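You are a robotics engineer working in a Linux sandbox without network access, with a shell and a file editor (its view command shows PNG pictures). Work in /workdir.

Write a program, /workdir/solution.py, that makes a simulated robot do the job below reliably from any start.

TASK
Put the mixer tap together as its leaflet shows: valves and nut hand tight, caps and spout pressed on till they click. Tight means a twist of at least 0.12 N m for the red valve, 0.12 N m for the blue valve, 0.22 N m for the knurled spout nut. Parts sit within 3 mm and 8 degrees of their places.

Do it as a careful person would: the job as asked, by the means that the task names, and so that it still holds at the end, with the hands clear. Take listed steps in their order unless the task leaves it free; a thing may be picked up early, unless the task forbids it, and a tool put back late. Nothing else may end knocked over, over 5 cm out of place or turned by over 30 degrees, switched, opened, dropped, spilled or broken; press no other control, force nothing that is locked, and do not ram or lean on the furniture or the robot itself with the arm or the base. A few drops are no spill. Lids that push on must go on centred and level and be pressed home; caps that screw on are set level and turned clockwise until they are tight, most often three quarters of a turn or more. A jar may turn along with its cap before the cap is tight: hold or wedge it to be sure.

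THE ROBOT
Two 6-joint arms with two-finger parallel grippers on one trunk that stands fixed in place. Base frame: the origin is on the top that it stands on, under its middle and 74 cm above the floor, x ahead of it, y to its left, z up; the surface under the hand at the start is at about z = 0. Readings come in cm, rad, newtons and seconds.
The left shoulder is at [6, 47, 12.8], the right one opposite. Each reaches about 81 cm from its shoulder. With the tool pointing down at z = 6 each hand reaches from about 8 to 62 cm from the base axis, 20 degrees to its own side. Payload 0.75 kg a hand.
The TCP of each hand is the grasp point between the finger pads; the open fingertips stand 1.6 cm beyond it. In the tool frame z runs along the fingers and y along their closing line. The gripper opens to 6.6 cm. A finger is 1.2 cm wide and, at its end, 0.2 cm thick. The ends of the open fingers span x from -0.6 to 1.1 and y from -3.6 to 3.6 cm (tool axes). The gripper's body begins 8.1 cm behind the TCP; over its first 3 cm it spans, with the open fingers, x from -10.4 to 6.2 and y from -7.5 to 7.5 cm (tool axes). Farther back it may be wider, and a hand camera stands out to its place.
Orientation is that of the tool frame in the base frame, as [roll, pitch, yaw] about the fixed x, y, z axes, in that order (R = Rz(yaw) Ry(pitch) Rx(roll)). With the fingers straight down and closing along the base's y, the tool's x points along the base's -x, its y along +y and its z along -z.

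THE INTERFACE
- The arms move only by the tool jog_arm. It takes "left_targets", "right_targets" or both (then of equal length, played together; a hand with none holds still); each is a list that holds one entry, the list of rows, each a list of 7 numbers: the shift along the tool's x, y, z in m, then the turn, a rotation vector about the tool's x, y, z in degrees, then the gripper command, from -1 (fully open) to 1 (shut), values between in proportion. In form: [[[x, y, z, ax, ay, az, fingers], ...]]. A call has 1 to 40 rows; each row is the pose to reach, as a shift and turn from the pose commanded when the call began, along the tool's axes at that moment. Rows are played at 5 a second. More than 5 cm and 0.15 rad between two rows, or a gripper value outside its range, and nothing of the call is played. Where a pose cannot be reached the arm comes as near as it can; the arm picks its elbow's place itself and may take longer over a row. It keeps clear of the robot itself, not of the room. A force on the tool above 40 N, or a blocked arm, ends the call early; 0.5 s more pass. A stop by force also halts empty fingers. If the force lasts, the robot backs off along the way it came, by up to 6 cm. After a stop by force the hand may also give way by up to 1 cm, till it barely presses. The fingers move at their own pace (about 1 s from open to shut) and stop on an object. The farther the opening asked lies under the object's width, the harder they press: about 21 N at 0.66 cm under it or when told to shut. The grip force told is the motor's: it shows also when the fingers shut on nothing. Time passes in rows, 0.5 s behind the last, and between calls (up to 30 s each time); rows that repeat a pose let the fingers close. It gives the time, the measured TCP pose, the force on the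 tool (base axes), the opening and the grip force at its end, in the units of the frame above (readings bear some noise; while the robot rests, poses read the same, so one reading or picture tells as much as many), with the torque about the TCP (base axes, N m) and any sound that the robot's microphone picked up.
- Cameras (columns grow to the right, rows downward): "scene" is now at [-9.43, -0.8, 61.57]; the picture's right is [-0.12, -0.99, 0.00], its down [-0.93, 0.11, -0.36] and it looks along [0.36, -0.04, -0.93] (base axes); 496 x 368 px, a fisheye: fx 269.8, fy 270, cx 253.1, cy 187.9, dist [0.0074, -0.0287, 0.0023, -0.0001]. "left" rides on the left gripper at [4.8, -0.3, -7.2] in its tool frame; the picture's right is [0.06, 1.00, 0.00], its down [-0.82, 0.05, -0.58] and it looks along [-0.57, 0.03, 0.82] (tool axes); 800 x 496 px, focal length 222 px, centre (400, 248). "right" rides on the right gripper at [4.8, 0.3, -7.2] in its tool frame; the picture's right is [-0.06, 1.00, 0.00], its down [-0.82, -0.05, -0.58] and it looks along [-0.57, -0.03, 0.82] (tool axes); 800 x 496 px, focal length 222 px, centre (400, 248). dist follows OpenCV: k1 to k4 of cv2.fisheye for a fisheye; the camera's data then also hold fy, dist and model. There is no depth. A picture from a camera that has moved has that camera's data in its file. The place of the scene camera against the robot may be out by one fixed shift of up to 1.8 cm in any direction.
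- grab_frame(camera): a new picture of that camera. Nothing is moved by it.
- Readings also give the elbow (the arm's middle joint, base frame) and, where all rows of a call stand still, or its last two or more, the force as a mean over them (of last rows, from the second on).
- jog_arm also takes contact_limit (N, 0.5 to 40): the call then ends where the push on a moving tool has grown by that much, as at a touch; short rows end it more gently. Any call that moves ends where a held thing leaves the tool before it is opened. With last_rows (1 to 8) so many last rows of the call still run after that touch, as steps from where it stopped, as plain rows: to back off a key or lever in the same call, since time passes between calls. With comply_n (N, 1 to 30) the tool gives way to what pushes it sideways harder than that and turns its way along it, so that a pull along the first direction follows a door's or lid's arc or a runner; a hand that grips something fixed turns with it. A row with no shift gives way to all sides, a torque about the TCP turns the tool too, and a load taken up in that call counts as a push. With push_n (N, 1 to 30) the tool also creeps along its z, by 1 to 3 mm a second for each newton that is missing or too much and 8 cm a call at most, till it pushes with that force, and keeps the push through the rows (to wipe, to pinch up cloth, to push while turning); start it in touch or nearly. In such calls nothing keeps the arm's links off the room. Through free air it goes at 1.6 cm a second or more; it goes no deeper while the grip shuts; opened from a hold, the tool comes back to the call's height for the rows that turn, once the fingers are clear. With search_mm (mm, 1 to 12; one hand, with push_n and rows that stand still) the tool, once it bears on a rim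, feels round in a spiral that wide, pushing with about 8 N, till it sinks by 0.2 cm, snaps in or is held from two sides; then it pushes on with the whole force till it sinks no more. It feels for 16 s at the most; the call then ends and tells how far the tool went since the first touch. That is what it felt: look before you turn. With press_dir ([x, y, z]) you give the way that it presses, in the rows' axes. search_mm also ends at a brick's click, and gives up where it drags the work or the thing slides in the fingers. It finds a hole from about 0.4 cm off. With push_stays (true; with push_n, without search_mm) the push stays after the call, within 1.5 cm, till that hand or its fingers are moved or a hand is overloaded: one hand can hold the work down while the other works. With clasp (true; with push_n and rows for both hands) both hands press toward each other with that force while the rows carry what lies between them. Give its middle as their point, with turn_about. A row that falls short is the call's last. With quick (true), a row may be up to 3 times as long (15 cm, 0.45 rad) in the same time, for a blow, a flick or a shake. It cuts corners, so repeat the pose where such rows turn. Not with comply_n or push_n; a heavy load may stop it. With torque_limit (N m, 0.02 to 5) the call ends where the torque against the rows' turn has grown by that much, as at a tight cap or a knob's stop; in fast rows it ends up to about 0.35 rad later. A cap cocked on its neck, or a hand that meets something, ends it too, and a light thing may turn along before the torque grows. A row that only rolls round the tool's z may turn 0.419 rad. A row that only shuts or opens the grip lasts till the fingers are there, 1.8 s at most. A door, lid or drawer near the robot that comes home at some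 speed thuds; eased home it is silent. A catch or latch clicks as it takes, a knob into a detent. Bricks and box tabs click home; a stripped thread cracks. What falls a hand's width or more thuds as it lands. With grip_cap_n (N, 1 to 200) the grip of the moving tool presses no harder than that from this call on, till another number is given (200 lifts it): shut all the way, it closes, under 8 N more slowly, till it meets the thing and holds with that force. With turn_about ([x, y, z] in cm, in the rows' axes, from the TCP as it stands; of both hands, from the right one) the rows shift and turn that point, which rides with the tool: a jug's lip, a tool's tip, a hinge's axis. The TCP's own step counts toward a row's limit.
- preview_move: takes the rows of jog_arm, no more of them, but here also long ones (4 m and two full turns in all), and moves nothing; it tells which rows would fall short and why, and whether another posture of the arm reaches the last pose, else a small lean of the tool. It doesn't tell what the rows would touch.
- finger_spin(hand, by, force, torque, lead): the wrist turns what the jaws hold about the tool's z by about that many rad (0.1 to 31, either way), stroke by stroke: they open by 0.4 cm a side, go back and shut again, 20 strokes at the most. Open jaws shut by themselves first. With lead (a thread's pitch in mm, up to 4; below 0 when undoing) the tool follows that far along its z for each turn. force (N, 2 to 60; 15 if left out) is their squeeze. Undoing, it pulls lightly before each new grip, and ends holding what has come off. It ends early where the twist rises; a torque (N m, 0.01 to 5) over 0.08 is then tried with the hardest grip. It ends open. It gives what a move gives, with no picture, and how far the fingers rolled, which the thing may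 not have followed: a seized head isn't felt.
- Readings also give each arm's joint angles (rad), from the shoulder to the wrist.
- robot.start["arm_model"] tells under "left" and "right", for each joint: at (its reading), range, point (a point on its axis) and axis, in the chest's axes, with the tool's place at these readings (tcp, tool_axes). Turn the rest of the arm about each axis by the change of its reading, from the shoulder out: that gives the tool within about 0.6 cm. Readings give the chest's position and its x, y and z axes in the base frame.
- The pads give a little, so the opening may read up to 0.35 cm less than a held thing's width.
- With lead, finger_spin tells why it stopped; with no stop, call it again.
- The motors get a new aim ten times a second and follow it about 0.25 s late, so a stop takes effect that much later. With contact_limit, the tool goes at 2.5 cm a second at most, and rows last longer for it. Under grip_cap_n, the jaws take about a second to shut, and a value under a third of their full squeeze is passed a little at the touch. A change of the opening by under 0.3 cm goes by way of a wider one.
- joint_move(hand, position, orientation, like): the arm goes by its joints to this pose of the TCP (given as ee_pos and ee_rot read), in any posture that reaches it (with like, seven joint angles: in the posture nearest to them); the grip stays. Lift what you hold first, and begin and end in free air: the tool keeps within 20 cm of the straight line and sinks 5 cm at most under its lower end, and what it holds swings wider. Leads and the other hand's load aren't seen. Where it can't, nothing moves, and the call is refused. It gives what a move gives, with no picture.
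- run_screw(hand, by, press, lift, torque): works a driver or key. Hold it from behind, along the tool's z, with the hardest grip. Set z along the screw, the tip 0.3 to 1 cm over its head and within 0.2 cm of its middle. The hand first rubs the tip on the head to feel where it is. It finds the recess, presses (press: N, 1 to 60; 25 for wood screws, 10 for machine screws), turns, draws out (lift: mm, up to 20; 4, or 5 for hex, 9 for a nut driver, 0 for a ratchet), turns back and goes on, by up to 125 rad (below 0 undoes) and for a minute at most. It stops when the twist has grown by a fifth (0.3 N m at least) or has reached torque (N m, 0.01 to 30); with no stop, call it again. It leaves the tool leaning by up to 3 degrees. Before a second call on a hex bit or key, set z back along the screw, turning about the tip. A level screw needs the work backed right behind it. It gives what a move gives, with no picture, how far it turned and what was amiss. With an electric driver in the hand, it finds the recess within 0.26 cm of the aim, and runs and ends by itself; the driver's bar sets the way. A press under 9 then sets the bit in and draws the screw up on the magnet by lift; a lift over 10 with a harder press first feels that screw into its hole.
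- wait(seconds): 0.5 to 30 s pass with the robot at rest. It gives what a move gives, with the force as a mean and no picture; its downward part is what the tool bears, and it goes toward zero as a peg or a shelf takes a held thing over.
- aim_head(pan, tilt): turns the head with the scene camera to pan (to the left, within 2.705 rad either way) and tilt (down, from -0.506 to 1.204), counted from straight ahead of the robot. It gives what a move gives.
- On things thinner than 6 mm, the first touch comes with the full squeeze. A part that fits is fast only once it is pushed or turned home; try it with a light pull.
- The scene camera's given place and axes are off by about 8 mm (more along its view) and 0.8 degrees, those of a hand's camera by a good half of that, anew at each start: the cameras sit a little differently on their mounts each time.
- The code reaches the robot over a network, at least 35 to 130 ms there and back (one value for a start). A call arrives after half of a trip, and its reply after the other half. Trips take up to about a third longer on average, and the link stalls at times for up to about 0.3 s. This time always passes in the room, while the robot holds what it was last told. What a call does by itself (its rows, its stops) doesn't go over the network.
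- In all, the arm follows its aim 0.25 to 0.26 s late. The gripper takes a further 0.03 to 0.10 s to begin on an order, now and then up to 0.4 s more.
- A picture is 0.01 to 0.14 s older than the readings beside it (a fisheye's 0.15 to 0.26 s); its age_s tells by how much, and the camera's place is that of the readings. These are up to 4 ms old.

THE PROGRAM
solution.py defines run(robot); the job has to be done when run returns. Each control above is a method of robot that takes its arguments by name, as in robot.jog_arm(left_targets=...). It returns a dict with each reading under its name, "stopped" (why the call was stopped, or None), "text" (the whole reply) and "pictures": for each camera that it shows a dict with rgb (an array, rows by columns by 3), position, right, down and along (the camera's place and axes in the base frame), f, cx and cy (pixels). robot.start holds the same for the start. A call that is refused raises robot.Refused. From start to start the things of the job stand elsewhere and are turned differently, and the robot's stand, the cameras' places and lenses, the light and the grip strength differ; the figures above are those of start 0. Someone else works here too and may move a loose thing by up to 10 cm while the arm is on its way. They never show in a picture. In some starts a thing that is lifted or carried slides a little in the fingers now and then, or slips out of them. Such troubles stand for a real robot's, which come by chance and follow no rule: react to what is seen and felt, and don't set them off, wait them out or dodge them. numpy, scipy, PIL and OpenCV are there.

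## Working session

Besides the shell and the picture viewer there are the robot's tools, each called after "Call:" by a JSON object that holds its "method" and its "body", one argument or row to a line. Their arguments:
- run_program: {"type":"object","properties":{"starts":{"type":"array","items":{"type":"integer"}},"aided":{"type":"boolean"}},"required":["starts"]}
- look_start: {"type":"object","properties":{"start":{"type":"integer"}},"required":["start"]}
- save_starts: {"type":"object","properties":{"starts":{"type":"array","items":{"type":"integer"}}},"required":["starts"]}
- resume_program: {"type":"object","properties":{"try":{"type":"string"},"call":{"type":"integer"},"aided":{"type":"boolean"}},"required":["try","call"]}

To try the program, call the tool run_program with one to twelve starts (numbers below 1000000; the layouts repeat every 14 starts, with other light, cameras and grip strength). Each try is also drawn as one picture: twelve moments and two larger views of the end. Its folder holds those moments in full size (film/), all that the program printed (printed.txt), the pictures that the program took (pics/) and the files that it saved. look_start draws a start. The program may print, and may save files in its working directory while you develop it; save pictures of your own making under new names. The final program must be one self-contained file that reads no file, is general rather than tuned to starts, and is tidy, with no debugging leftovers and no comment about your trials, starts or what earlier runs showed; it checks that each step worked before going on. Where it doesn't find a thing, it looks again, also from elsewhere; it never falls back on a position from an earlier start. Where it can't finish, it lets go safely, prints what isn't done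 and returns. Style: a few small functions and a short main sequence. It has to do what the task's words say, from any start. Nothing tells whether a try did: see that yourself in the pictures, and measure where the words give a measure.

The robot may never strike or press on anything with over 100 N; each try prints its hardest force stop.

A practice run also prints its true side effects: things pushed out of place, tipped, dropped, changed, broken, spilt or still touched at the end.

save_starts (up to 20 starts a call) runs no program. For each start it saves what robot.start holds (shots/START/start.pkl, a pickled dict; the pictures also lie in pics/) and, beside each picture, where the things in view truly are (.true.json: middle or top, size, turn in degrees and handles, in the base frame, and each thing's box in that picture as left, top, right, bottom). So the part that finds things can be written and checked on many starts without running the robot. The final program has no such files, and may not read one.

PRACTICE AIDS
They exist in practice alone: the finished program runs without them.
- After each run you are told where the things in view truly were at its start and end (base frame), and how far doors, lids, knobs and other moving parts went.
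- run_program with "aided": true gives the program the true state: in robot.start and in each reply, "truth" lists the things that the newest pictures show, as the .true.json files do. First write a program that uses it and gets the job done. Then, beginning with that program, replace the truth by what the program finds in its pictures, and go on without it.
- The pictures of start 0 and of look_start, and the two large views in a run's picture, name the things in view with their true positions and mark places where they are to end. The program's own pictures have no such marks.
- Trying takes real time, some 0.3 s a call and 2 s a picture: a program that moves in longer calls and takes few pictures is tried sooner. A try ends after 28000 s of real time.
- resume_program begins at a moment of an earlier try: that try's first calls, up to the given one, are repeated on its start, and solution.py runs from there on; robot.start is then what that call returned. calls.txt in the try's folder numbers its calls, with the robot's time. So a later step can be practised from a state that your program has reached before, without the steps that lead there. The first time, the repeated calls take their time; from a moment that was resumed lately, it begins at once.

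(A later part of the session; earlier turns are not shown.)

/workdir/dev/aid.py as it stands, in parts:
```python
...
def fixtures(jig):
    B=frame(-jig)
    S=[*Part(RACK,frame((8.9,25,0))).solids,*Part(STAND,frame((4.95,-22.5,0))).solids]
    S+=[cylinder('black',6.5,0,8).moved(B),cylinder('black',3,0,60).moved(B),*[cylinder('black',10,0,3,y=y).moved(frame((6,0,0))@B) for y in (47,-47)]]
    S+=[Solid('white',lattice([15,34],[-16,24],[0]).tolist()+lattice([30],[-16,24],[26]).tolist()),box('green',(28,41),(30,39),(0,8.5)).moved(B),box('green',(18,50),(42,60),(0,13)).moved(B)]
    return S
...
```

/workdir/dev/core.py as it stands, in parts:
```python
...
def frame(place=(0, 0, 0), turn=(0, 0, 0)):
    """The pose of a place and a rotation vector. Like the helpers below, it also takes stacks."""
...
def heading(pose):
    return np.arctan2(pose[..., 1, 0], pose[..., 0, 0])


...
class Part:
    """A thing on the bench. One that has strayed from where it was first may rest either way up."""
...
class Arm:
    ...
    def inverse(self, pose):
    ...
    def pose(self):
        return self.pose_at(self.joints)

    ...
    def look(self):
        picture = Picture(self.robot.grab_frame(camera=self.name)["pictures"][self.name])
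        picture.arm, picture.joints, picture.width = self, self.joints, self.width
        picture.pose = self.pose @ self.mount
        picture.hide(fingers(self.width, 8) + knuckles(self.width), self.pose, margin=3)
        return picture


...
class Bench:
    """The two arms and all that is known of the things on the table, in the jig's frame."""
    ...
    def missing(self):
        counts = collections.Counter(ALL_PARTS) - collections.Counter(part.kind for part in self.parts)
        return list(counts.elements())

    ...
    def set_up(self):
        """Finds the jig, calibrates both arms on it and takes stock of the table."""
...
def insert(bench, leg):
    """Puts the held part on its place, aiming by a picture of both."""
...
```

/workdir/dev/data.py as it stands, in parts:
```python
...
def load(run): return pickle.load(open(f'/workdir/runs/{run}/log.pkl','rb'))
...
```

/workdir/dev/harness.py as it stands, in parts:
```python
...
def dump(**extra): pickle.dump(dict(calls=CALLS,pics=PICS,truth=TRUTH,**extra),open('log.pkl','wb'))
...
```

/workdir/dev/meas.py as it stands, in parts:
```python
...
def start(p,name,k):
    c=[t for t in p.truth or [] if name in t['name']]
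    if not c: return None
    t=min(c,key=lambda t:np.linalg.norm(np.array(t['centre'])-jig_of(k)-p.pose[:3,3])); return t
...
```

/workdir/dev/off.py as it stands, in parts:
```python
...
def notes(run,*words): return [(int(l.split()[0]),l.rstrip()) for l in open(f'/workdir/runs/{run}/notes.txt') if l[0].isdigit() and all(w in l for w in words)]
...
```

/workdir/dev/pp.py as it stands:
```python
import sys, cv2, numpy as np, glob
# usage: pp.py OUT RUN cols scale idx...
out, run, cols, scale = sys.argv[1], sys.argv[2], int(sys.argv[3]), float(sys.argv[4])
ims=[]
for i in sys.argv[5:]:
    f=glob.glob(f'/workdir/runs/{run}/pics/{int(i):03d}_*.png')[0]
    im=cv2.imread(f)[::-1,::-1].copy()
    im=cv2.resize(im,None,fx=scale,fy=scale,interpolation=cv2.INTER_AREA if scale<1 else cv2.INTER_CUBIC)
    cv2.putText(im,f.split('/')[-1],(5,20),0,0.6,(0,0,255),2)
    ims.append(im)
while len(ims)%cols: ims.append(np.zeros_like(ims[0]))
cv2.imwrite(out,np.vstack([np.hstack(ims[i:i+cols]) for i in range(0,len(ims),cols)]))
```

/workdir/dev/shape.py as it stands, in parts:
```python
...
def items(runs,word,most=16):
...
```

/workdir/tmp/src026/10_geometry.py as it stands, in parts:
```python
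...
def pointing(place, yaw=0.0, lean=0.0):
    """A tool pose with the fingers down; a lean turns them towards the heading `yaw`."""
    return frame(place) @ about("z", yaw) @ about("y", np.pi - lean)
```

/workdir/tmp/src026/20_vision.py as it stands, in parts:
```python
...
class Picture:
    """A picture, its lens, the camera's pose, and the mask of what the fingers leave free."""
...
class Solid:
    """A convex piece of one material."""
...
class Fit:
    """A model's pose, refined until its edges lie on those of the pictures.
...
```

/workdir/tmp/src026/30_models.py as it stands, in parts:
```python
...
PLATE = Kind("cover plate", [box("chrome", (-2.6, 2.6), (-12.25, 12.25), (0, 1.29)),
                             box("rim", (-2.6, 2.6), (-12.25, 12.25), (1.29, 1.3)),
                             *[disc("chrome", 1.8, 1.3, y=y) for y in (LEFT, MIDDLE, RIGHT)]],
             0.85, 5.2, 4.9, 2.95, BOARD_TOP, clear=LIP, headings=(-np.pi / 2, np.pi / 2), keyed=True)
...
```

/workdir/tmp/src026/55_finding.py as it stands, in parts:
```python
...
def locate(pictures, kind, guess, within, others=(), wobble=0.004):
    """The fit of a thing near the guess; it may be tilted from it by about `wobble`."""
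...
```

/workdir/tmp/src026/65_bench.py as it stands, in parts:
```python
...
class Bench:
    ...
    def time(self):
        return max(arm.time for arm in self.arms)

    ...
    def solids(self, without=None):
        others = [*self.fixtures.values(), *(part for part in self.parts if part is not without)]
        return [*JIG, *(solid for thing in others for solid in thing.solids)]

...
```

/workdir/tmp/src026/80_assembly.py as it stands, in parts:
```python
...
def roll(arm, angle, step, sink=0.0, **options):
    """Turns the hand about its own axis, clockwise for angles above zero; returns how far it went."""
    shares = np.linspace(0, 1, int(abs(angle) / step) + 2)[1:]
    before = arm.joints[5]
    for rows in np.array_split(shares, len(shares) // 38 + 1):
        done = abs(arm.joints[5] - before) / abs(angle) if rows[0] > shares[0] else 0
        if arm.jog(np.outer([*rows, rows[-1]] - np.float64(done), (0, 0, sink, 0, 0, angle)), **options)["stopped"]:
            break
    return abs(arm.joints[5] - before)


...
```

View /workdir/tmp/a.png

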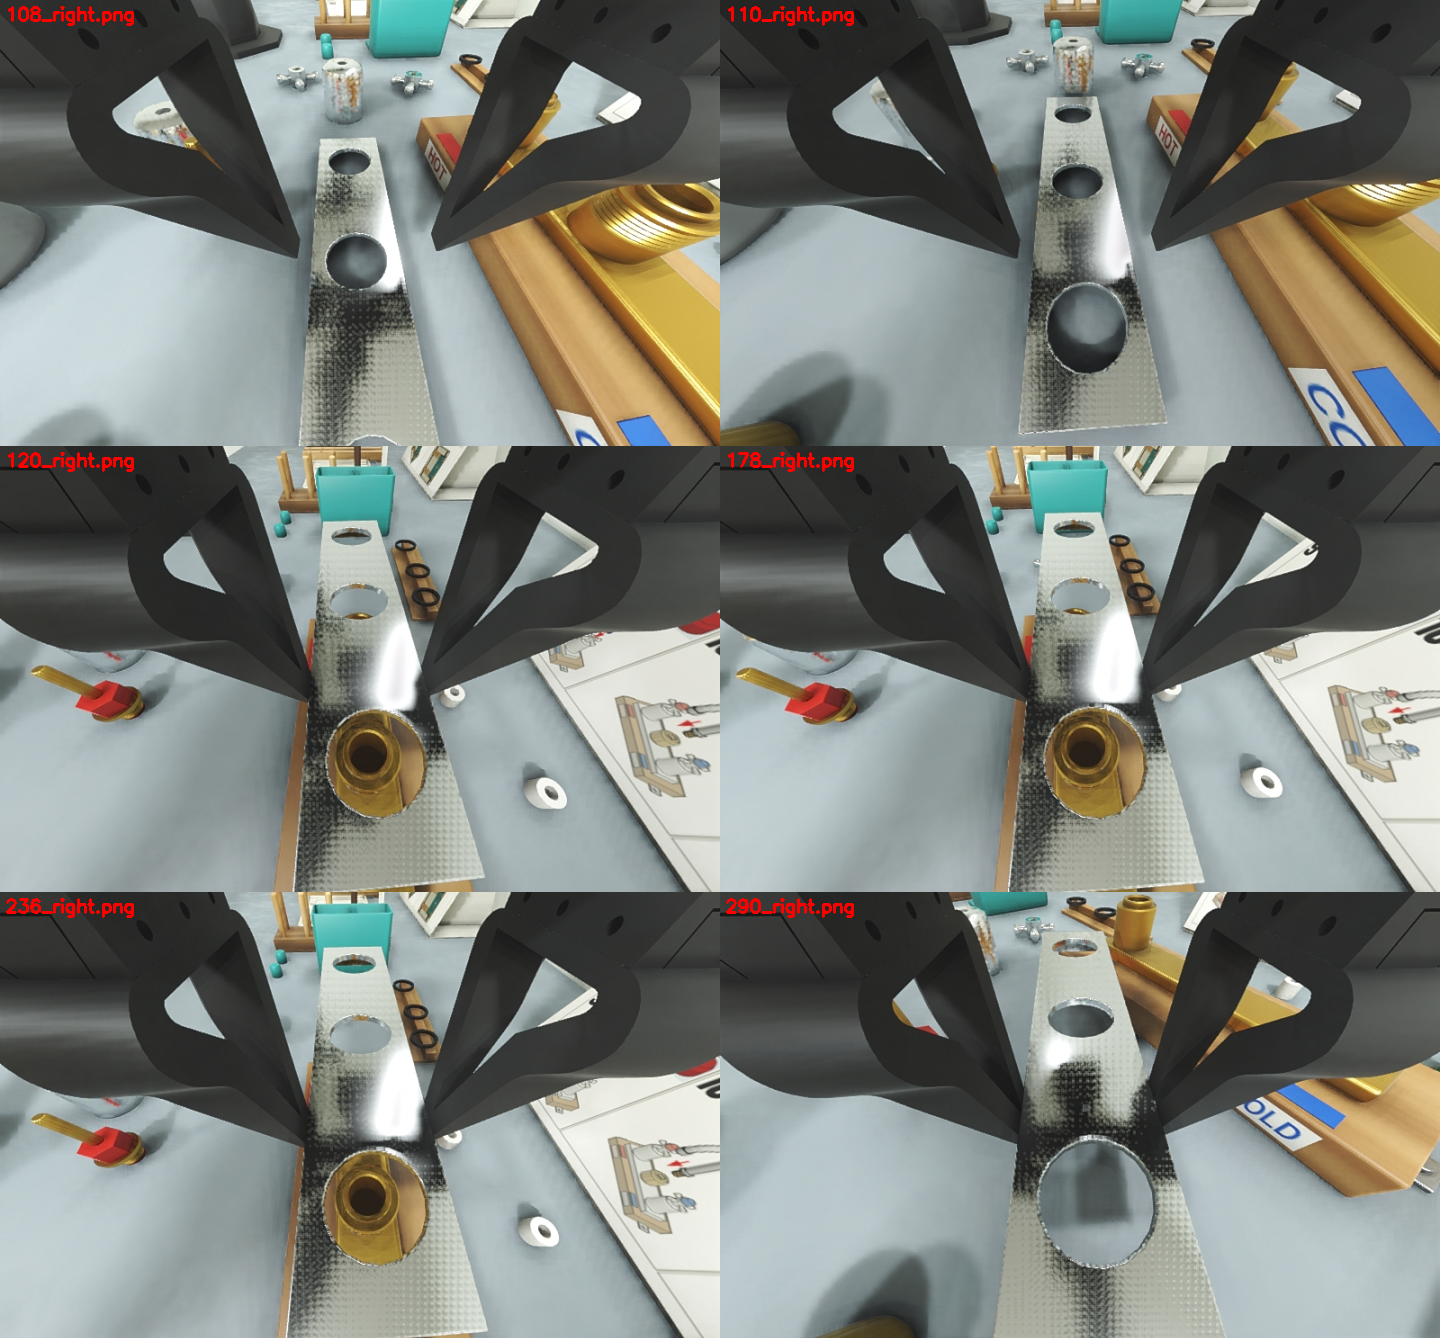

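```bash
cd /workdir && cat > dev/replay.py <<'EOF'
"""offline replay of a self-contained run: joints are rebuilt from the pictures' camera data"""
import sys, os, glob, json, pickle, builtins
sys.path.insert(0,'/workdir/dev')
import numpy as np, cv2
from scipy.spatial.transform import Rotation
import core as C
np.set_printoptions(precision=2,suppress=True,linewidth=170)
def say(*a): print(*[round(x,3) if isinstance(x,float) else x for x in a])
C.note=lambda *a: None
C.trace=lambda *a: None
def data(run,n,cam=None):
    f=glob.glob(f'/workdir/runs/{run}/pics/{n:03d}_{cam or "*"}.png')[0]
    d=json.load(open(f[:-3]+'json')); d['rgb']=cv2.imread(f)[:,:,::-1].copy(); d['cam']=f.split('_')[-1][:-4]; return d
MOUNT={}
def mount(name):
    if name not in MOUNT:
        s=pickle.load(open('/workdir/shots/0/start.pkl','rb'))
        tool=C.frame(s[f'{name}_ee_pos'],Rotation.from_euler('xyz',s[f'{name}_ee_rot']).as_rotvec())
        MOUNT[name]=tool
    return MOUNT[name]
class Robot:
    class Refused(Exception): pass
    def __init__(s,run,start):
        s.run=run; s.start=pickle.load(open(f'/workdir/shots/{start}/start.pkl','rb'))
        s.order=sorted(int(os.path.basename(f).split('_')[0]) for f in glob.glob(f'/workdir/runs/{run}/pics/*.png') if int(os.path.basename(f).split('_')[0])>0)
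        s.next=0; s.arms={}
    def aim_head(s,**k): pass
    def grab_frame(s,camera):
        d=data(s.run,s.order[s.next]); s.next+=1; assert d['cam']==camera,(d['cam'],camera)
        if camera!='scene':
            a=s.arms[camera]; a.joints=a.inverse(C.Picture(d).pose@C.inv(a.mount0))
        return dict(pictures={camera:d})
def bench_of(run,start,fresh=False):
    f=f'/workdir/tmp/bench_{run}.pkl'
    r=Robot(run,start); b=C.Bench(r)
    for a in b.arms: a.mount0=a.mount; r.arms[a.name]=a; a.move=lambda *p,**k: None
    K={x.name:x for x in [*C.ALL_PARTS,C.STAND,C.RACK,C.LEAFLET]}
    if os.path.exists(f) and not fresh:
        S=pickle.load(open(f,'rb'))
        for a,d in zip(b.arms,S['arms']): vars(a).update(d)
        b.parts=[C.Part(K[n],T) for n,T in S['parts']]; b.fixtures={K[n]:C.Part(K[n],T) for n,T in S['fix']}
        b.clutter=[C.Solid('black',p) for p in S['clutter']]; b.robot_solids=[C.Solid('black',p) for p in S['robot']]
        return b
    b.set_up()
    pickle.dump(dict(arms=[{k:getattr(a,k) for k in ('base','offsets','mount','first_base')} for a in b.arms],parts=[(p.kind.name,p.pose) for p in b.parts],
        fix=[(k.name,p.pose) for k,p in b.fixtures.items()],clutter=[s.points for s in b.clutter],robot=[s.points for s in b.robot_solids]),open(f,'wb'))
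    return b
def pic(b,n,width=6.6):
    r=b.robot; r.next=r.order.index(n); a=r.arms[data(r.run,n)['cam']]; a.width=width; p=a.look(); p.rgb=data(r.run,n)['rgb']; return p
if __name__=='__main__':
    C.note=say
    b=bench_of(sys.argv[1],int(sys.argv[2]),True)
    for p in b.parts: say(p.kind.name,p.pose[:3,3],np.degrees(C.heading(p.pose)))
    print('missing',[k.name for k in b.missing()])
EOF
ls shots | tr '\n' ' '; sed -n 1,43p src/20_vision.py; sed -n 142,236p src/20_vision.py; python dev/pp.py tmp/b.png 026_start134 2 0.9 163 165 176 187 189 191 193 167
```

```text
0 1 10 11 12 13 2 3 4 5 6 7 8 9 
# ---------------------------------------------------------------- pictures and edge models

class Picture:
    """A picture, its lens, the camera's pose, and the mask of what the fingers leave free."""

    def __init__(self, data):
        self.image = cv2.GaussianBlur(data["rgb"], (0, 0), 0.6)
        self.focal = np.array([data["f"], data.get("fy", data["f"])])
        self.centre = np.array([data["cx"], data["cy"]]) - 0.5
        self.fisheye = [*data["dist"][::-1], 1] if "dist" in data else None
        self.pose = np.eye(4)
        self.pose[:3] = np.column_stack([data[key] for key in ("right", "down", "along", "position")])
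        self.pose = twist(untwist(self.pose))
        self.free = np.pad(np.ones(np.array(self.image.shape[:2]) - 6, "u1"), 3)

    def lens(self, points):
        if self.fisheye is None:
            return points[..., :2] / np.maximum(points[..., 2:], 0.01) * self.focal + self.centre
        radius = norm(points[..., :2], axis=-1, keepdims=True) + 1e-9
        angle = np.arctan2(radius, points[..., 2:])
        bent = np.where(angle < 1.3, angle * np.polyval(self.fisheye, angle ** 2), 9)
        return points[..., :2] / radius * bent * self.focal + self.centre

    def project(self, points):
        return self.lens((points - self.pose[:3, 3]) @ self.pose[:3, :3])

    def rays(self, pixels):
        flat = (pixels - self.centre) / self.focal
        if self.fisheye is not None:
            angle = radius = norm(flat, axis=-1, keepdims=True) + 1e-9
            for _ in range(5):
                angle = radius / np.polyval(self.fisheye, angle ** 2)
            flat = flat / radius * np.tan(np.minimum(angle, 1.5))
        return unit(np.concatenate([flat, np.ones_like(flat[..., :1])], -1)) @ self.pose[:3, :3].T

    def hide(self, solids, pose, margin=4):
        for solid in solids:
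            outline = cv2.convexHull(np.clip(self.project(apply(pose, solid.points)), -3e3, 3e3).round().astype("i4"))
            cv2.fillConvexPoly(self.free, outline, 0)
            cv2.polylines(self.free, [outline], True, 0, 2 * margin)


def visible_edges(picture, solids, pose, gap, others=(), ground="table"):
    """Points on the model's edges that the picture shows, their normals in it and their contrasts."""
    eye = (inv(pose) @ picture.pose)[:3, 3]
    outlines = [silhouette(solid, eye, gap / picture.focal[0]) for solid in solids]
    owner = np.repeat(np.arange(len(solids)), [len(points) for points, _ in outlines])
    points, tangents = map(np.vstack, zip(*outlines))
    pixels = picture.project(apply(pose, points))
    normals = unit(picture.project(apply(pose, points + 0.01 * tangents)) - pixels)[:, ::-1] * (1, -1)
    rays = picture.rays(np.vstack([pixels - 0.5 * normals, pixels + 1.2 * normals])) @ pose[:3, :3]
    inner, outer = first_hits([*solids, *others], eye, rays).reshape(2, -1)
    materials = np.array([solid.material for solid in (*solids, *others)] + [MATERIALS.index(ground)])
    contrasts = CONTRASTS[materials[inner], materials[outer]]
    seen = (inner == owner) & (contrasts != 0).any(1) & (sample(picture.free, pixels) > 0)
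    return points[seen], normals[seen], contrasts[seen]


def edge_strength(picture, pixels, normals, contrasts, reach):
    """How clear an edge there is at each pixel step along each normal."""
    line = pixels[:, None] + np.arange(-reach - 1, reach + 2)[:, None] * normals[:, None]
    aside = normals[:, None, ::-1] * (1, -1)
    colours = sample(picture.image, np.stack([line - aside, line, line + aside])).mean(0)
    change = (colours[:, :-2] - colours[:, 2:]) / (colours[:, 1:-1].mean(2, keepdims=True) / 2 + 60)
    signed = np.einsum("nkc,nc->nk", change, contrasts)
    strength = np.where(np.isnan(signed), norm(change, axis=2) / 2, np.maximum(signed, 0))
    return strength * sample(picture.free, line[:, 1:-1])


def nearest_edges(picture, pixels, normals, contrasts, reach):
    """The distance along each normal to the likeliest edge in the picture, and its weight."""
    strength = edge_strength(picture, pixels, normals, contrasts, reach + 1)
    before, here, after = strength[:, :-2], strength[:, 1:-1], strength[:, 2:]
    steps = np.arange(-reach, reach + 1)
    weights = np.where((here > before) & (here >= after) & (here > 0.03), here / (here + 0.15), 0)
    peaks = np.arange(len(pixels)), (weights * np.exp(-(steps / reach) ** 2)).argmax(1)
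    fraction = 0.5 * (before - after)[peaks] / ((before - 2 * here + after)[peaks] - 1e-9)
    return steps[peaks[1]] + np.clip(fraction, -0.5, 0.5), weights[peaks]


class Fit:
    """A model's pose, refined until its edges lie on those of the pictures.

    `spread` tells how far off the guess may be, as shifts along and turns about the pivot's axes.
    """

    def __init__(self, pictures, solids, guess, spread, reaches=(8, 5, 3, 2, 2), gap=3.0, pivot=None, **scene):
        pivot = guess if pivot is None else pivot
        prior, change, local = np.diag(1 / np.maximum(spread, 1e-5) ** 2), np.zeros(6), inv(pivot) @ guess
        self.pose, self.quality, self.count, self.information = guess, 0.0, 0, np.zeros((6, 6))
        for reach in reaches:
            nearby = pivot @ twist(change + np.vstack([np.zeros(6), 1e-4 * np.eye(6)])) @ local
            rows = np.vstack([self.compare(picture, solids, nearby, reach, gap, scene) for picture in pictures])
            if len(rows) < 8:
                self.quality = 0.0
                return
            slopes, distances, weights = rows[:, :6], rows[:, 6], rows[:, 7]
            step = np.zeros(6)
            for share in (1.0, 0.6, 0.4, 0.3):
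                misses = (distances - slopes @ step) / max(share * reach, 0.7)
                trust = weights / (1 + misses ** 2) ** 2 / (2 + 0.04 * reach ** 2)
                self.information = slopes.T @ (slopes * trust[:, None])
                step = np.linalg.solve(self.information + prior, slopes.T @ (trust * distances) - prior @ change)
            change = change + step
            self.pose, self.count = pivot @ twist(change) @ local, len(rows)
            self.quality = np.mean(weights * np.exp(-0.5 * (distances - slopes @ step) ** 2))

    @staticmethod
    def compare(picture, solids, nearby, reach, gap, scene):
        points, normals, contrasts = visible_edges(picture, solids, nearby[0], gap, **scene)
        if not len(points):
            return np.zeros((0, 8))
        pixels = picture.project(apply(nearby, points))
        slopes = ((pixels[1:] - pixels[0]) * normals).sum(2).T / 1e-4
        return np.column_stack([slopes, *nearest_edges(picture, pixels[0], normals, contrasts, reach)])


def best(fits):
    return max(fits, key=lambda fit: fit.quality)


def scan(picture, solids, guess, shifts, span=1.5, **scene):
    """For each shift of the guess, how well the model's edges lie on the picture's, and what share of them is in view."""
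    size = max(norm(solid.middle[:2]) + solid.radius for solid in solids) * picture.focal[0] / norm((guess - picture.pose)[:3, 3])
    points, normals, contrasts = visible_edges(picture, solids, guess, max(size / 5, 2), **scene)
    if len(points) < 6:
        return np.zeros((2, len(shifts)))
    pixels = picture.project(apply(guess, points) + shifts[:, None])
    steps = span * np.array([-normals, normals, normals[:, ::-1] * (1, -1), normals[:, ::-1] * (-1, 1)])
    inner, outer, ahead, behind = sample(picture.image, pixels + steps[:, None]).astype("f4")
    scale = (inner + outer).sum(2) / 12 + 60
    signed = np.einsum("snc,nc->sn", inner - outer, contrasts.astype("f4"))
    unsigned = (norm(inner - outer, axis=2) - norm(ahead - behind, axis=2)) / 2
    strength = np.where(np.isnan(signed), unsigned, signed).clip(0) / scale
    free = sample(picture.free, pixels)
    return (free * strength / (strength + 0.15)).sum(1) / (free.sum(1) + 3), free.mean(1)
```

Call:
{"method": "save_starts", "body": {
  "starts": [134,138,141]
}}

```text
shots/134: start.pkl, pics/000_scene.true.json, pics/000_right.true.json, pics/000_left.true.json
shots/138: start.pkl, pics/000_scene.true.json, pics/000_right.true.json, pics/000_left.true.json
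shots/141: start.pkl, pics/000_scene.true.json, pics/000_right.true.json, pics/000_left.true.json
```

View /workdir/tmp/b.png

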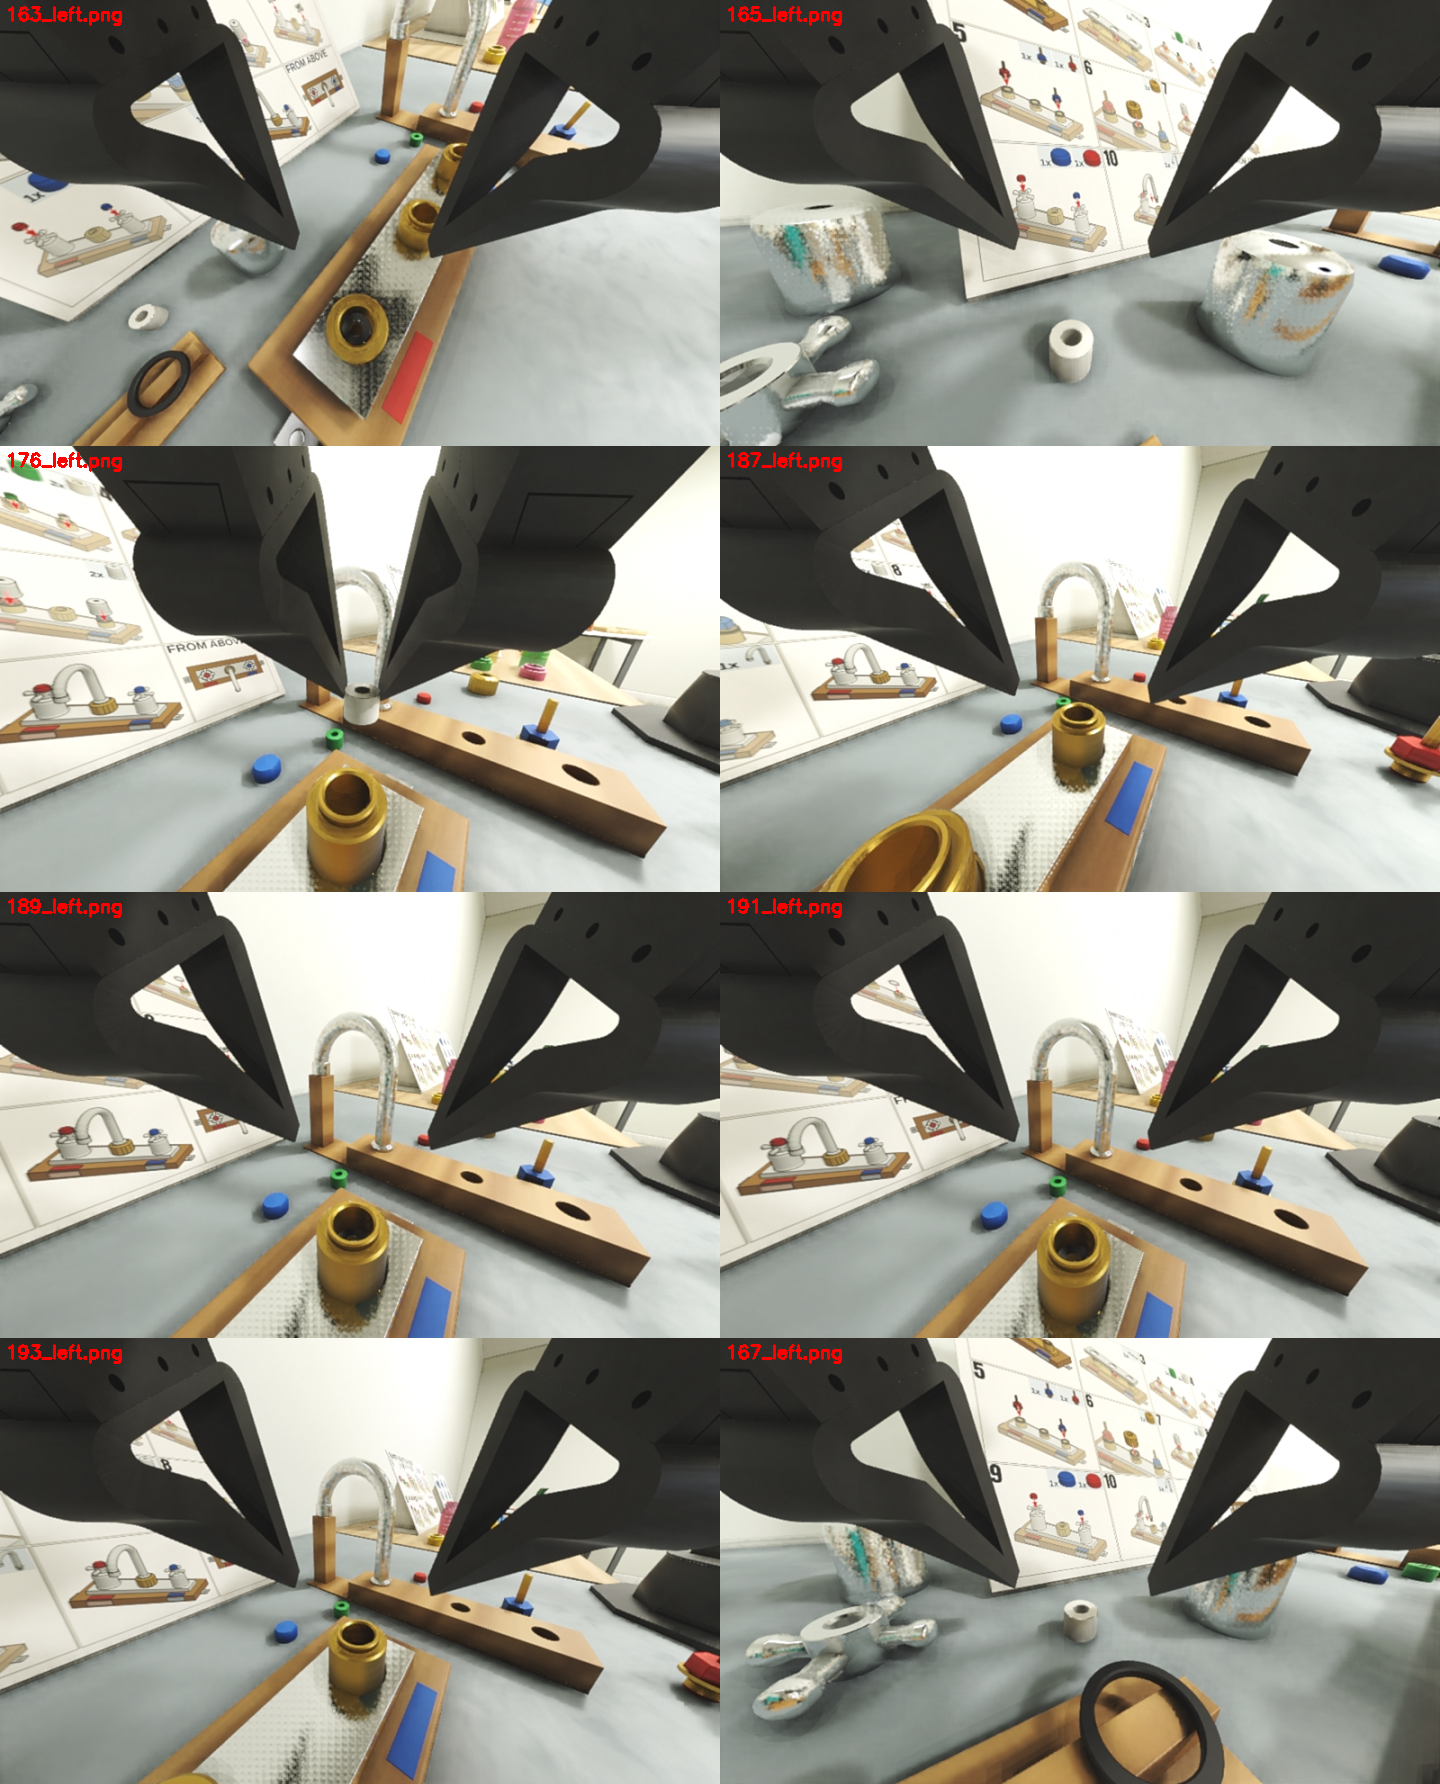

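```bash
cd /workdir && export OMP_NUM_THREADS=1 OPENBLAS_NUM_THREADS=1; (time python dev/replay.py 026_start138 138 2>&1 | grep -v "^found" | tail -24) 2>&1 & (python dev/replay.py 026_start134 134 2>&1 | tail -1) ; wait; python - <<'EOF'
import glob,re,collections
c=collections.Counter()
for f in glob.glob('/workdir/runs/02[015]_*/notes.txt'):
    for l in open(f):
        if ' LEG ' in l and ('seat' in l or 'limiter' in l):
            t=l.split()
            try: c[(t[2],t[5],round(float(t[-1])))]+=1
            except Exception: pass
for k in sorted(c): print(k,c[k],end=' | ')
EOF
grep -h "cover\|plate" runs/025_*/notes.txt | grep "located\|found" | awk '{for(i=1;i<=NF;i++) if($i=="located"){printf "%s ",$(i+1)}}'; echo;  grep -h "found cover" runs/02[015]_*/notes.txt | awk '{for(i=1;i<=NF;i++) if($i=="plate"){printf "%s ",$(i+1)}}'
```

```text
jig 0.469 [36.91 -5.15  0.36]
mount 0.649
mount 0.599
cover plate [-12.63  -1.12   0.04] -3.647
spout [  5.08 -22.41   0.55] -0.521
red valve [-20.     5.71   0.05] 41.048
blue valve [  3.07 -32.34  -0.12] 21.635
red index cap [ -5.02 -35.07   0.01] -0.0
blue index cap [-12.97 -41.31   0.07] -0.0
flow limiter [ 11.02 -14.87  -0.03] 0.0
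spout nut [-26.24  -8.23   0.01] 0.0
seal ring [ 8.62 18.38  1.41] 0.0
seal ring [ 8.87 24.31  1.42] -0.0
seal ring [ 8.55 31.77  1.31] 0.0
cross handle [-2.15 26.11 -0.1 ] 64.336
cross handle [-17.53  29.28   0.13] 8.344
valve shroud [-11.86  20.47   0.05] 0.0
valve shroud [-24.98  12.3   -0.11] 0.0
valve seat [8.03 5.52 0.15] -0.0
valve seat [11.95 -2.13  0.1 ] -0.0
missing []

real	1m26.334s
user	1m21.450s
sys	0m0.765s
missing []
('limiter+0:', 'left', 10) 4 | ('limiter+0:', 'left', 18) 8 | ('limiter+0:', 'left', 20) 5 | ('limiter+0:', 'right', 0) 10 | ('limiter+0:', 'right', 10) 4 | ('limiter+0:', 'right', 18) 4 | ('limiter+0:', 'right', 25) 2 | ('limiter+0:', 'right', 49) 1 | ('limiter+0:', 'right', 53) 1 | ('limiter+0:', 'right', 59) 1 | ('seat+9:', 'left', 0) 7 | ('seat+9:', 'left', 10) 9 | ('seat+9:', 'left', 18) 4 | ('seat+9:', 'right', 0) 6 | ('seat+9:', 'right', 10) 7 | ('seat+9:', 'right', 18) 4 | ('seat-9:', 'left', 30) 5 | ('seat-9:', 'left', 36) 2 | ('seat-9:', 'left', 68) 1 | ('seat-9:', 'left', 90) 3 | ('seat-9:', 'right', 0) 16 | ('seat-9:', 'right', 10) 4 | ('seat-9:', 'right', 18) 2 | ('seat-9:', 'right', 26) 5 | ('seat-9:', 'right', 36) 3 | ('seat-9:', 'right', 90) 1 | 0.50 0.48 0.61 0.59 0.44 0.47 0.58 0.57 0.53 0.56 0.61 0.59 0.54 0.54 0.58 0.62 0.64 0.63 0.57 0.52 0.52 0.51 0.58 0.51 0.44 0.41 0.55 0.52 0.62 0.58 0.53 0.53 
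0.42 0.50 0.42 0.45 0.42 0.49 0.51 0.45 0.41 0.54 0.45 0.47 0.39 0.47 0.42 0.43 0.39 0.46 0.42 0.48 0.42 0.43 0.49 0.53 0.53 0.45 0.46 0.40 0.49 0.45 0.47 0.43 0.46 0.45 0.43 0.42 0.39 0.45 
```

```bash
cd /workdir && export OMP_NUM_THREADS=1 OPENBLAS_NUM_THREADS=1; cat > tmp/p138.py <<'EOF'
import sys,time; sys.path.insert(0,'/workdir/dev')
from replay import *
b=bench_of('026_start138',138); part=[p for p in b.parts if p.kind is C.PLATE][0]
P=[pic(b,108),pic(b,110)]
for n in (1,2):
  for dy in np.arange(-10,11,2.0):
    t=time.process_time(); f=C.locate(P[:n],C.PLATE,part.pose@C.frame((0,dy,0)),1.0,b.solids(part))
    say(n,dy,f.quality,f.count,(C.inv(part.pose)@f.pose)[:3,3],np.degrees(C.heading(f.pose)),time.process_time()-t)
EOF
python tmp/p138.py; grep -h "plate" runs/02[015]_*/notes.txt | grep " hold " | awk '{for(i=1;i<=NF;i++) if($i=="hold"){printf "%s ",$(i+1)}}'; echo; grep -h "located" runs/02[015]_*/notes.txt | awk '{k=$3; sub(/[+-][0-9]+:/,"",k); for(i=1;i<=NF;i++) if($i=="located"){print k,$(i+1)}}' | sort -k1,1 -k2,2n | awk '{a[$1]=a[$1]" "$2; n[$1]++} END{for(k in a){split(a[k],v," "); printf "%s n=%d low:",k,n[k]; for(i=1;i<=14;i++) printf " %s",v[i]; printf " med %s\n",v[int(n[k]/2)]}}'
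```

```text
1 -10.0 0.33 168 [-0.23 -9.63 -0.08] -3.248 0.041
1 -8.0 0.438 186 [-0.26 -6.84 -0.08] -3.296 0.04
1 -6.0 0.436 186 [-0.26 -6.84 -0.08] -3.31 0.042
1 -4.0 0.393 268 [-0.28 -3.5  -0.06] -3.293 0.044
1 -2.0 0.436 289 [-0.29 -1.14 -0.06] -3.306 0.044
1 0.0 0.436 291 [-0.3   0.37 -0.07] -3.3 0.045
1 2.0 0.561 301 [-0.32  2.38 -0.03] -3.322 0.046
1 4.0 0.366 329 [-0.32  4.5  -0.06] -3.306 0.047
1 6.0 0.366 355 [-0.33  5.89 -0.07] -3.311 0.049
1 8.0 0.355 363 [-0.35  7.94 -0.05] -3.281 0.049
1 10.0 0.33 338 [-0.36 10.85 -0.06] -3.328 0.05
2 -10.0 0.167 352 [  0.37 -10.02   0.01] -1.548 0.076
2 -8.0 0.207 424 [ 0.  -6.9  0. ] -1.839 0.08
2 -6.0 0.224 470 [-0.25 -6.04 -0.06] -3.218 0.081
2 -4.0 0.294 586 [-0.66 -3.08 -0.04] -2.9 0.085
2 -2.0 0.279 586 [-0.28 -3.04 -0.04] -3.303 0.087
2 0.0 0.283 592 [-0.3   0.36 -0.06] -3.325 0.097
2 2.0 0.346 637 [-0.31  2.42 -0.04] -3.316 0.09
2 4.0 0.255 683 [-0.75  4.17 -0.04] -2.909 0.07
2 6.0 0.368 743 [-0.78  6.2   0.  ] -2.978 0.055
2 8.0 0.248 724 [-0.8   7.71 -0.03] -3.035 0.05
2 10.0 0.264 658 [-0.36 11.04  0.04] -3.318 0.053
0.53 0.55 0.54 0.52 0.57 0.53 0.59 0.50 0.53 0.53 0.62 0.49 0.55 0.46 0.57 0.54 0.55 0.57 0.49 0.57 0.57 0.54 0.58 0.47 0.61 0.50 0.56 0.47 0.68 0.55 0.54 0.53 0.53 0.49 0.52 0.57 0.58 0.53 0.57 0.50 0.51 0.53 0.54 0.46 0.54 0.65 0.52 
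shroud n=160 low: 0.02 0.14 0.31 0.31 0.32 0.33 0.35 0.35 0.36 0.37 0.37 0.38 0.39 0.39 med 0.49
limiter n=86 low: 0.54 0.55 0.55 0.57 0.57 0.58 0.58 0.58 0.58 0.59 0.59 0.59 0.60 0.60 med 0.65
cap n=152 low: 0.20 0.20 0.22 0.22 0.26 0.28 0.29 0.30 0.37 0.39 0.40 0.42 0.44 0.44 med 0.70
nut n=154 low: 0.05 0.11 0.32 0.36 0.37 0.38 0.38 0.39 0.39 0.39 0.40 0.40 0.41 0.42 med 0.55
seat n=158 low: 0.00 0.00 0.03 0.03 0.13 0.19 0.20 0.21 0.35 0.39 0.44 0.47 0.48 0.51 med 0.63
plate n=102 low: 0.20 0.35 0.41 0.41 0.44 0.44 0.45 0.46 0.46 0.47 0.47 0.47 0.47 0.47 med 0.56
ring n=334 low: 0.04 0.07 0.08 0.10 0.10 0.11 0.15 0.23 0.25 0.32 0.45 0.47 0.47 0.47 med 0.56
spout n=76 low: 0.12 0.17 0.19 0.21 0.23 0.23 0.23 0.24 0.26 0.27 0.29 0.29 0.30 0.30 med 0.38
valve n=279 low: 0.01 0.35 0.39 0.40 0.42 0.42 0.44 0.44 0.45 0.45 0.45 0.46 0.46 0.46 med 0.60
handle n=193 low: 0.02 0.03 0.04 0.05 0.06 0.25 0.28 0.28 0.29 0.29 0.30 0.30 0.30 0.31 med 0.38
```

```bash
cd /workdir && export OMP_NUM_THREADS=1 OPENBLAS_NUM_THREADS=1; sed -n 60,80p dev/off.py; cat > tmp/p138.py <<'EOF'
import sys,time; sys.path.insert(0,'/workdir/dev')
from replay import *
b=bench_of('026_start138',138); part=[p for p in b.parts if p.kind is C.PLATE][0]
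P=[pic(b,108),pic(b,110)]
print([(dy,round(f.quality,2),round((C.inv(part.pose)@f.pose)[1,3],1)) for dy in range(-10,11,2) for f in [C.locate(P[1:],C.PLATE,part.pose@C.frame((0,dy,0)),1.0,b.solids(part))]])
arm=b.arms[1]
for n in (120,178,290):
  p=pic(b,n,5.05)
  hold=C.inv(C.pointing((0,0,C.PLATE.grip),np.pi/2,0)@C.frame(-C.PAD)); held=arm.pose@hold; pivot=arm.pose@C.frame(C.PAD)
  print(n,[(dy,round(f.quality,2),round((C.inv(held)@f.pose)[1,3],1)) for dy in range(-10,11,1) for f in [C.Fit([p],C.PLATE.solids,held@C.frame((0,dy,0)),(0.2, 0.06, 0.15, 0.01, 0.04, 0.01), (8, 6, 4, 3, 2, 2), pivot=pivot)]])
EOF
python tmp/p138.py | sed 's/np.float64//g'; ls runs/02[015]_*/pics/006* | wc -l; grep -n "plate" runs/025_start124/notes.txt | head -12
```

```text
    for n,T,f in st['parts']: p=C.Part(K[n],T); p.fitted=f; b.parts.append(p)
    b.fixtures={K[n]:C.Part(K[n],T) for n,T in st['fixtures']}; b.clutter=st['clutter']; b.robot_solids=[s.moved(b.arms[0].first_base) for s in (C.cylinder("black",5.5,-1,8),C.cylinder("black",3,-1,60))]
    return b
def plainpic(run,n,solids=None,width=6.6):
    """a picture of a self-contained run, placed by a fit of the jig"""
    import json
    f=glob.glob(f'/workdir/runs/{run}/pics/{n:03d}_*.png')[0]; d=json.load(open(f[:-4]+'.json')); rgb=cv2.imread(f)[:,:,::-1].copy(); p=C.Picture({**d,'rgb':rgb}); p.rgb=rgb
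    s=-1 if 'right' in os.path.basename(f) else 1
    mount=np.eye(4); mount[:3]=np.column_stack([(.06*s,1,0),(-.82,.05*s,-.58),(-.57,.03*s,.82),(4.8,-.3*s,-7.2)]); mount=C.twist(C.untwist(mount))
    p.pose=C.frame(-jig_of(int(run.split('start')[1])))@p.pose; tool=p.pose@C.inv(mount); p.hide(C.fingers(width,8)+C.knuckles(width),tool,9)
    spread=np.array([1.5,1.5,1,.06,.06,.06]); fits=[C.Fit([p],solids or C.JIG,C.colour_search(p,C.JIG_PROBES,np.eye(4),spread,tool,a) if a else np.eye(4),spread,(10,6,4,3,2,2),gap=4,pivot=tool) for a in range(5)]
    fit=max(fits,key=lambda f:f.quality); p.pose=C.inv(fit.pose)@p.pose; p.tool=p.pose@C.inv(mount); p.q=fit.quality
    return p
def rawpic(run,n):
    import json
    f=glob.glob(f'/workdir/runs/{run}/pics/{n:03d}_*.png')[0] if isinstance(n,int) else n; d=json.load(open(f[:-4]+'.json')); rgb=cv2.imread(f)[:,:,::-1].copy(); p=C.Picture({**d,'rgb':rgb}); p.rgb=rgb; p.hand='right' if 'right' in os.path.basename(f) else 'left'; return p
def mount_of(run,hand):
    p=rawpic(run,sorted(glob.glob(f'/workdir/runs/{run}/pics/*_{hand}.png'))[1]); s=-1 if hand=='right' else 1
    mount=np.eye(4); mount[:3]=np.column_stack([(.06*s,1,0),(-.82,.05*s,-.58),(-.57,.03*s,.82),(4.8,-.3*s,-7.2)]); mount=C.twist(C.untwist(mount))
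    class A: pass
    a=A(); a.mount=mount; p.width=6.6; a.look=lambda:p; C.note=lambda *x:None; C.calibrate_mount(a); return a.mount
[(-10, (0.3), (-10.8)), (-8, (0.31), (-7.8)), (-6, (0.31), (-5.7)), (-4, (0.42), (-3.1)), (-2, (0.54), (-2.8)), (0, (0.4), (0.2)), (2, (0.42), (2.7)), (4, (0.4), (3.9)), (6, (0.57), (6.2)), (8, (0.38), (7.2)), (10, (0.34), (10.9))]
120 [(-10, (0.26), (-10.1)), (-9, (0.28), (-9.0)), (-8, (0.33), (-8.0)), (-7, (0.3), (-6.9)), (-6, (0.34), (-6.0)), (-5, (0.32), (-5.0)), (-4, (0.34), (-4.0)), (-3, (0.48), (-3.2)), (-2, (0.35), (-2.0)), (-1, (0.34), (-1.0)), (0, (0.37), (0.2)), (1, (0.34), (1.0)), (2, (0.35), (2.1)), (3, (0.36), (3.0)), (4, (0.36), (4.0)), (5, (0.38), (5.1)), (6, (0.49), (5.9)), (7, (0.33), (7.0)), (8, (0.29), (8.0)), (9, (0.27), (9.0)), (10, (0.25), (10.1))]
178 [(-10, (0.26), (-9.9)), (-9, (0.3), (-9.0)), (-8, (0.31), (-8.1)), (-7, (0.25), (-7.0)), (-6, (0.33), (-6.0)), (-5, (0.32), (-5.0)), (-4, (0.35), (-3.9)), (-3, (0.49), (-3.2)), (-2, (0.33), (-2.0)), (-1, (0.32), (-0.9)), (0, (0.36), (-0.0)), (1, (0.34), (0.9)), (2, (0.33), (2.0)), (3, (0.38), (3.0)), (4, (0.31), (3.9)), (5, (0.31), (5.1)), (6, (0.46), (5.9)), (7, (0.31), (7.0)), (8, (0.27), (8.0)), (9, (0.27), (9.0)), (10, (0.26), (10.0))]
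290 [(-10, (0.19), (-9.9)), (-9, (0.23), (-9.0)), (-8, (0.22), (-8.0)), (-7, (0.17), (-7.0)), (-6, (0.13), (-6.0)), (-5, (0.14), (-5.0)), (-4, (0.15), (-4.0)), (-3, (0.15), (-2.9)), (-2, (0.18), (-2.2)), (-1, (0.16), (-1.0)), (0, (0.16), (0.0)), (1, (0.17), (1.0)), (2, (0.15), (2.0)), (3, (0.12), (3.1)), (4, (0.1), (4.1)), (5, (0.14), (5.0)), (6, (0.13), (6.1)), (7, (0.17), (6.9)), (8, (0.16), (8.0)), (9, (0.16), (9.0)), (10, (0.16), (10.1))]
66
4:84 147s survey: found cover plate 0.49 [-12.63 -1.12 0.09] 0.10
21:84 147s plate+0: STEP cover plate 0.00
22:84 147s plate+0: LEG 1.13 right [-12.63 -1.12 0.09] 0.10
23:86 182s plate+0: located 0.58 [-0.06 0.02 -0.08]
24:88 184s plate+0: located 0.57 [-0.01 0.01 -0.04]
25:92 188s plate+0: down [0.05 0.08 0.14] [0.40 0.70 1.90]
26:93 190s plate+0: width 5.19
27:93 190s plate+0: grip 5.19 [0.01 0.00 -0.10]
28:96 194s plate+0: hold 0.52 298 [0.04 -0.02 0.09 0.02 -0.57 -0.02] | true [0.10 2.30 8.00] tilt 0 yaw -90.00
29:96 194s plate+0: tap 0.00 0 [0.00 0.00 0.00]
30:100 200s plate+0: hop [-0.08 -0.01 4.63] | true [-0.10 -0.10 4.50] tilt 1 yaw -90.00
31:101 201s plate+0: step [-0.08 -0.00 4.00] | true [-0.10 -0.10 3.90] tilt 1 yaw -90.00
```

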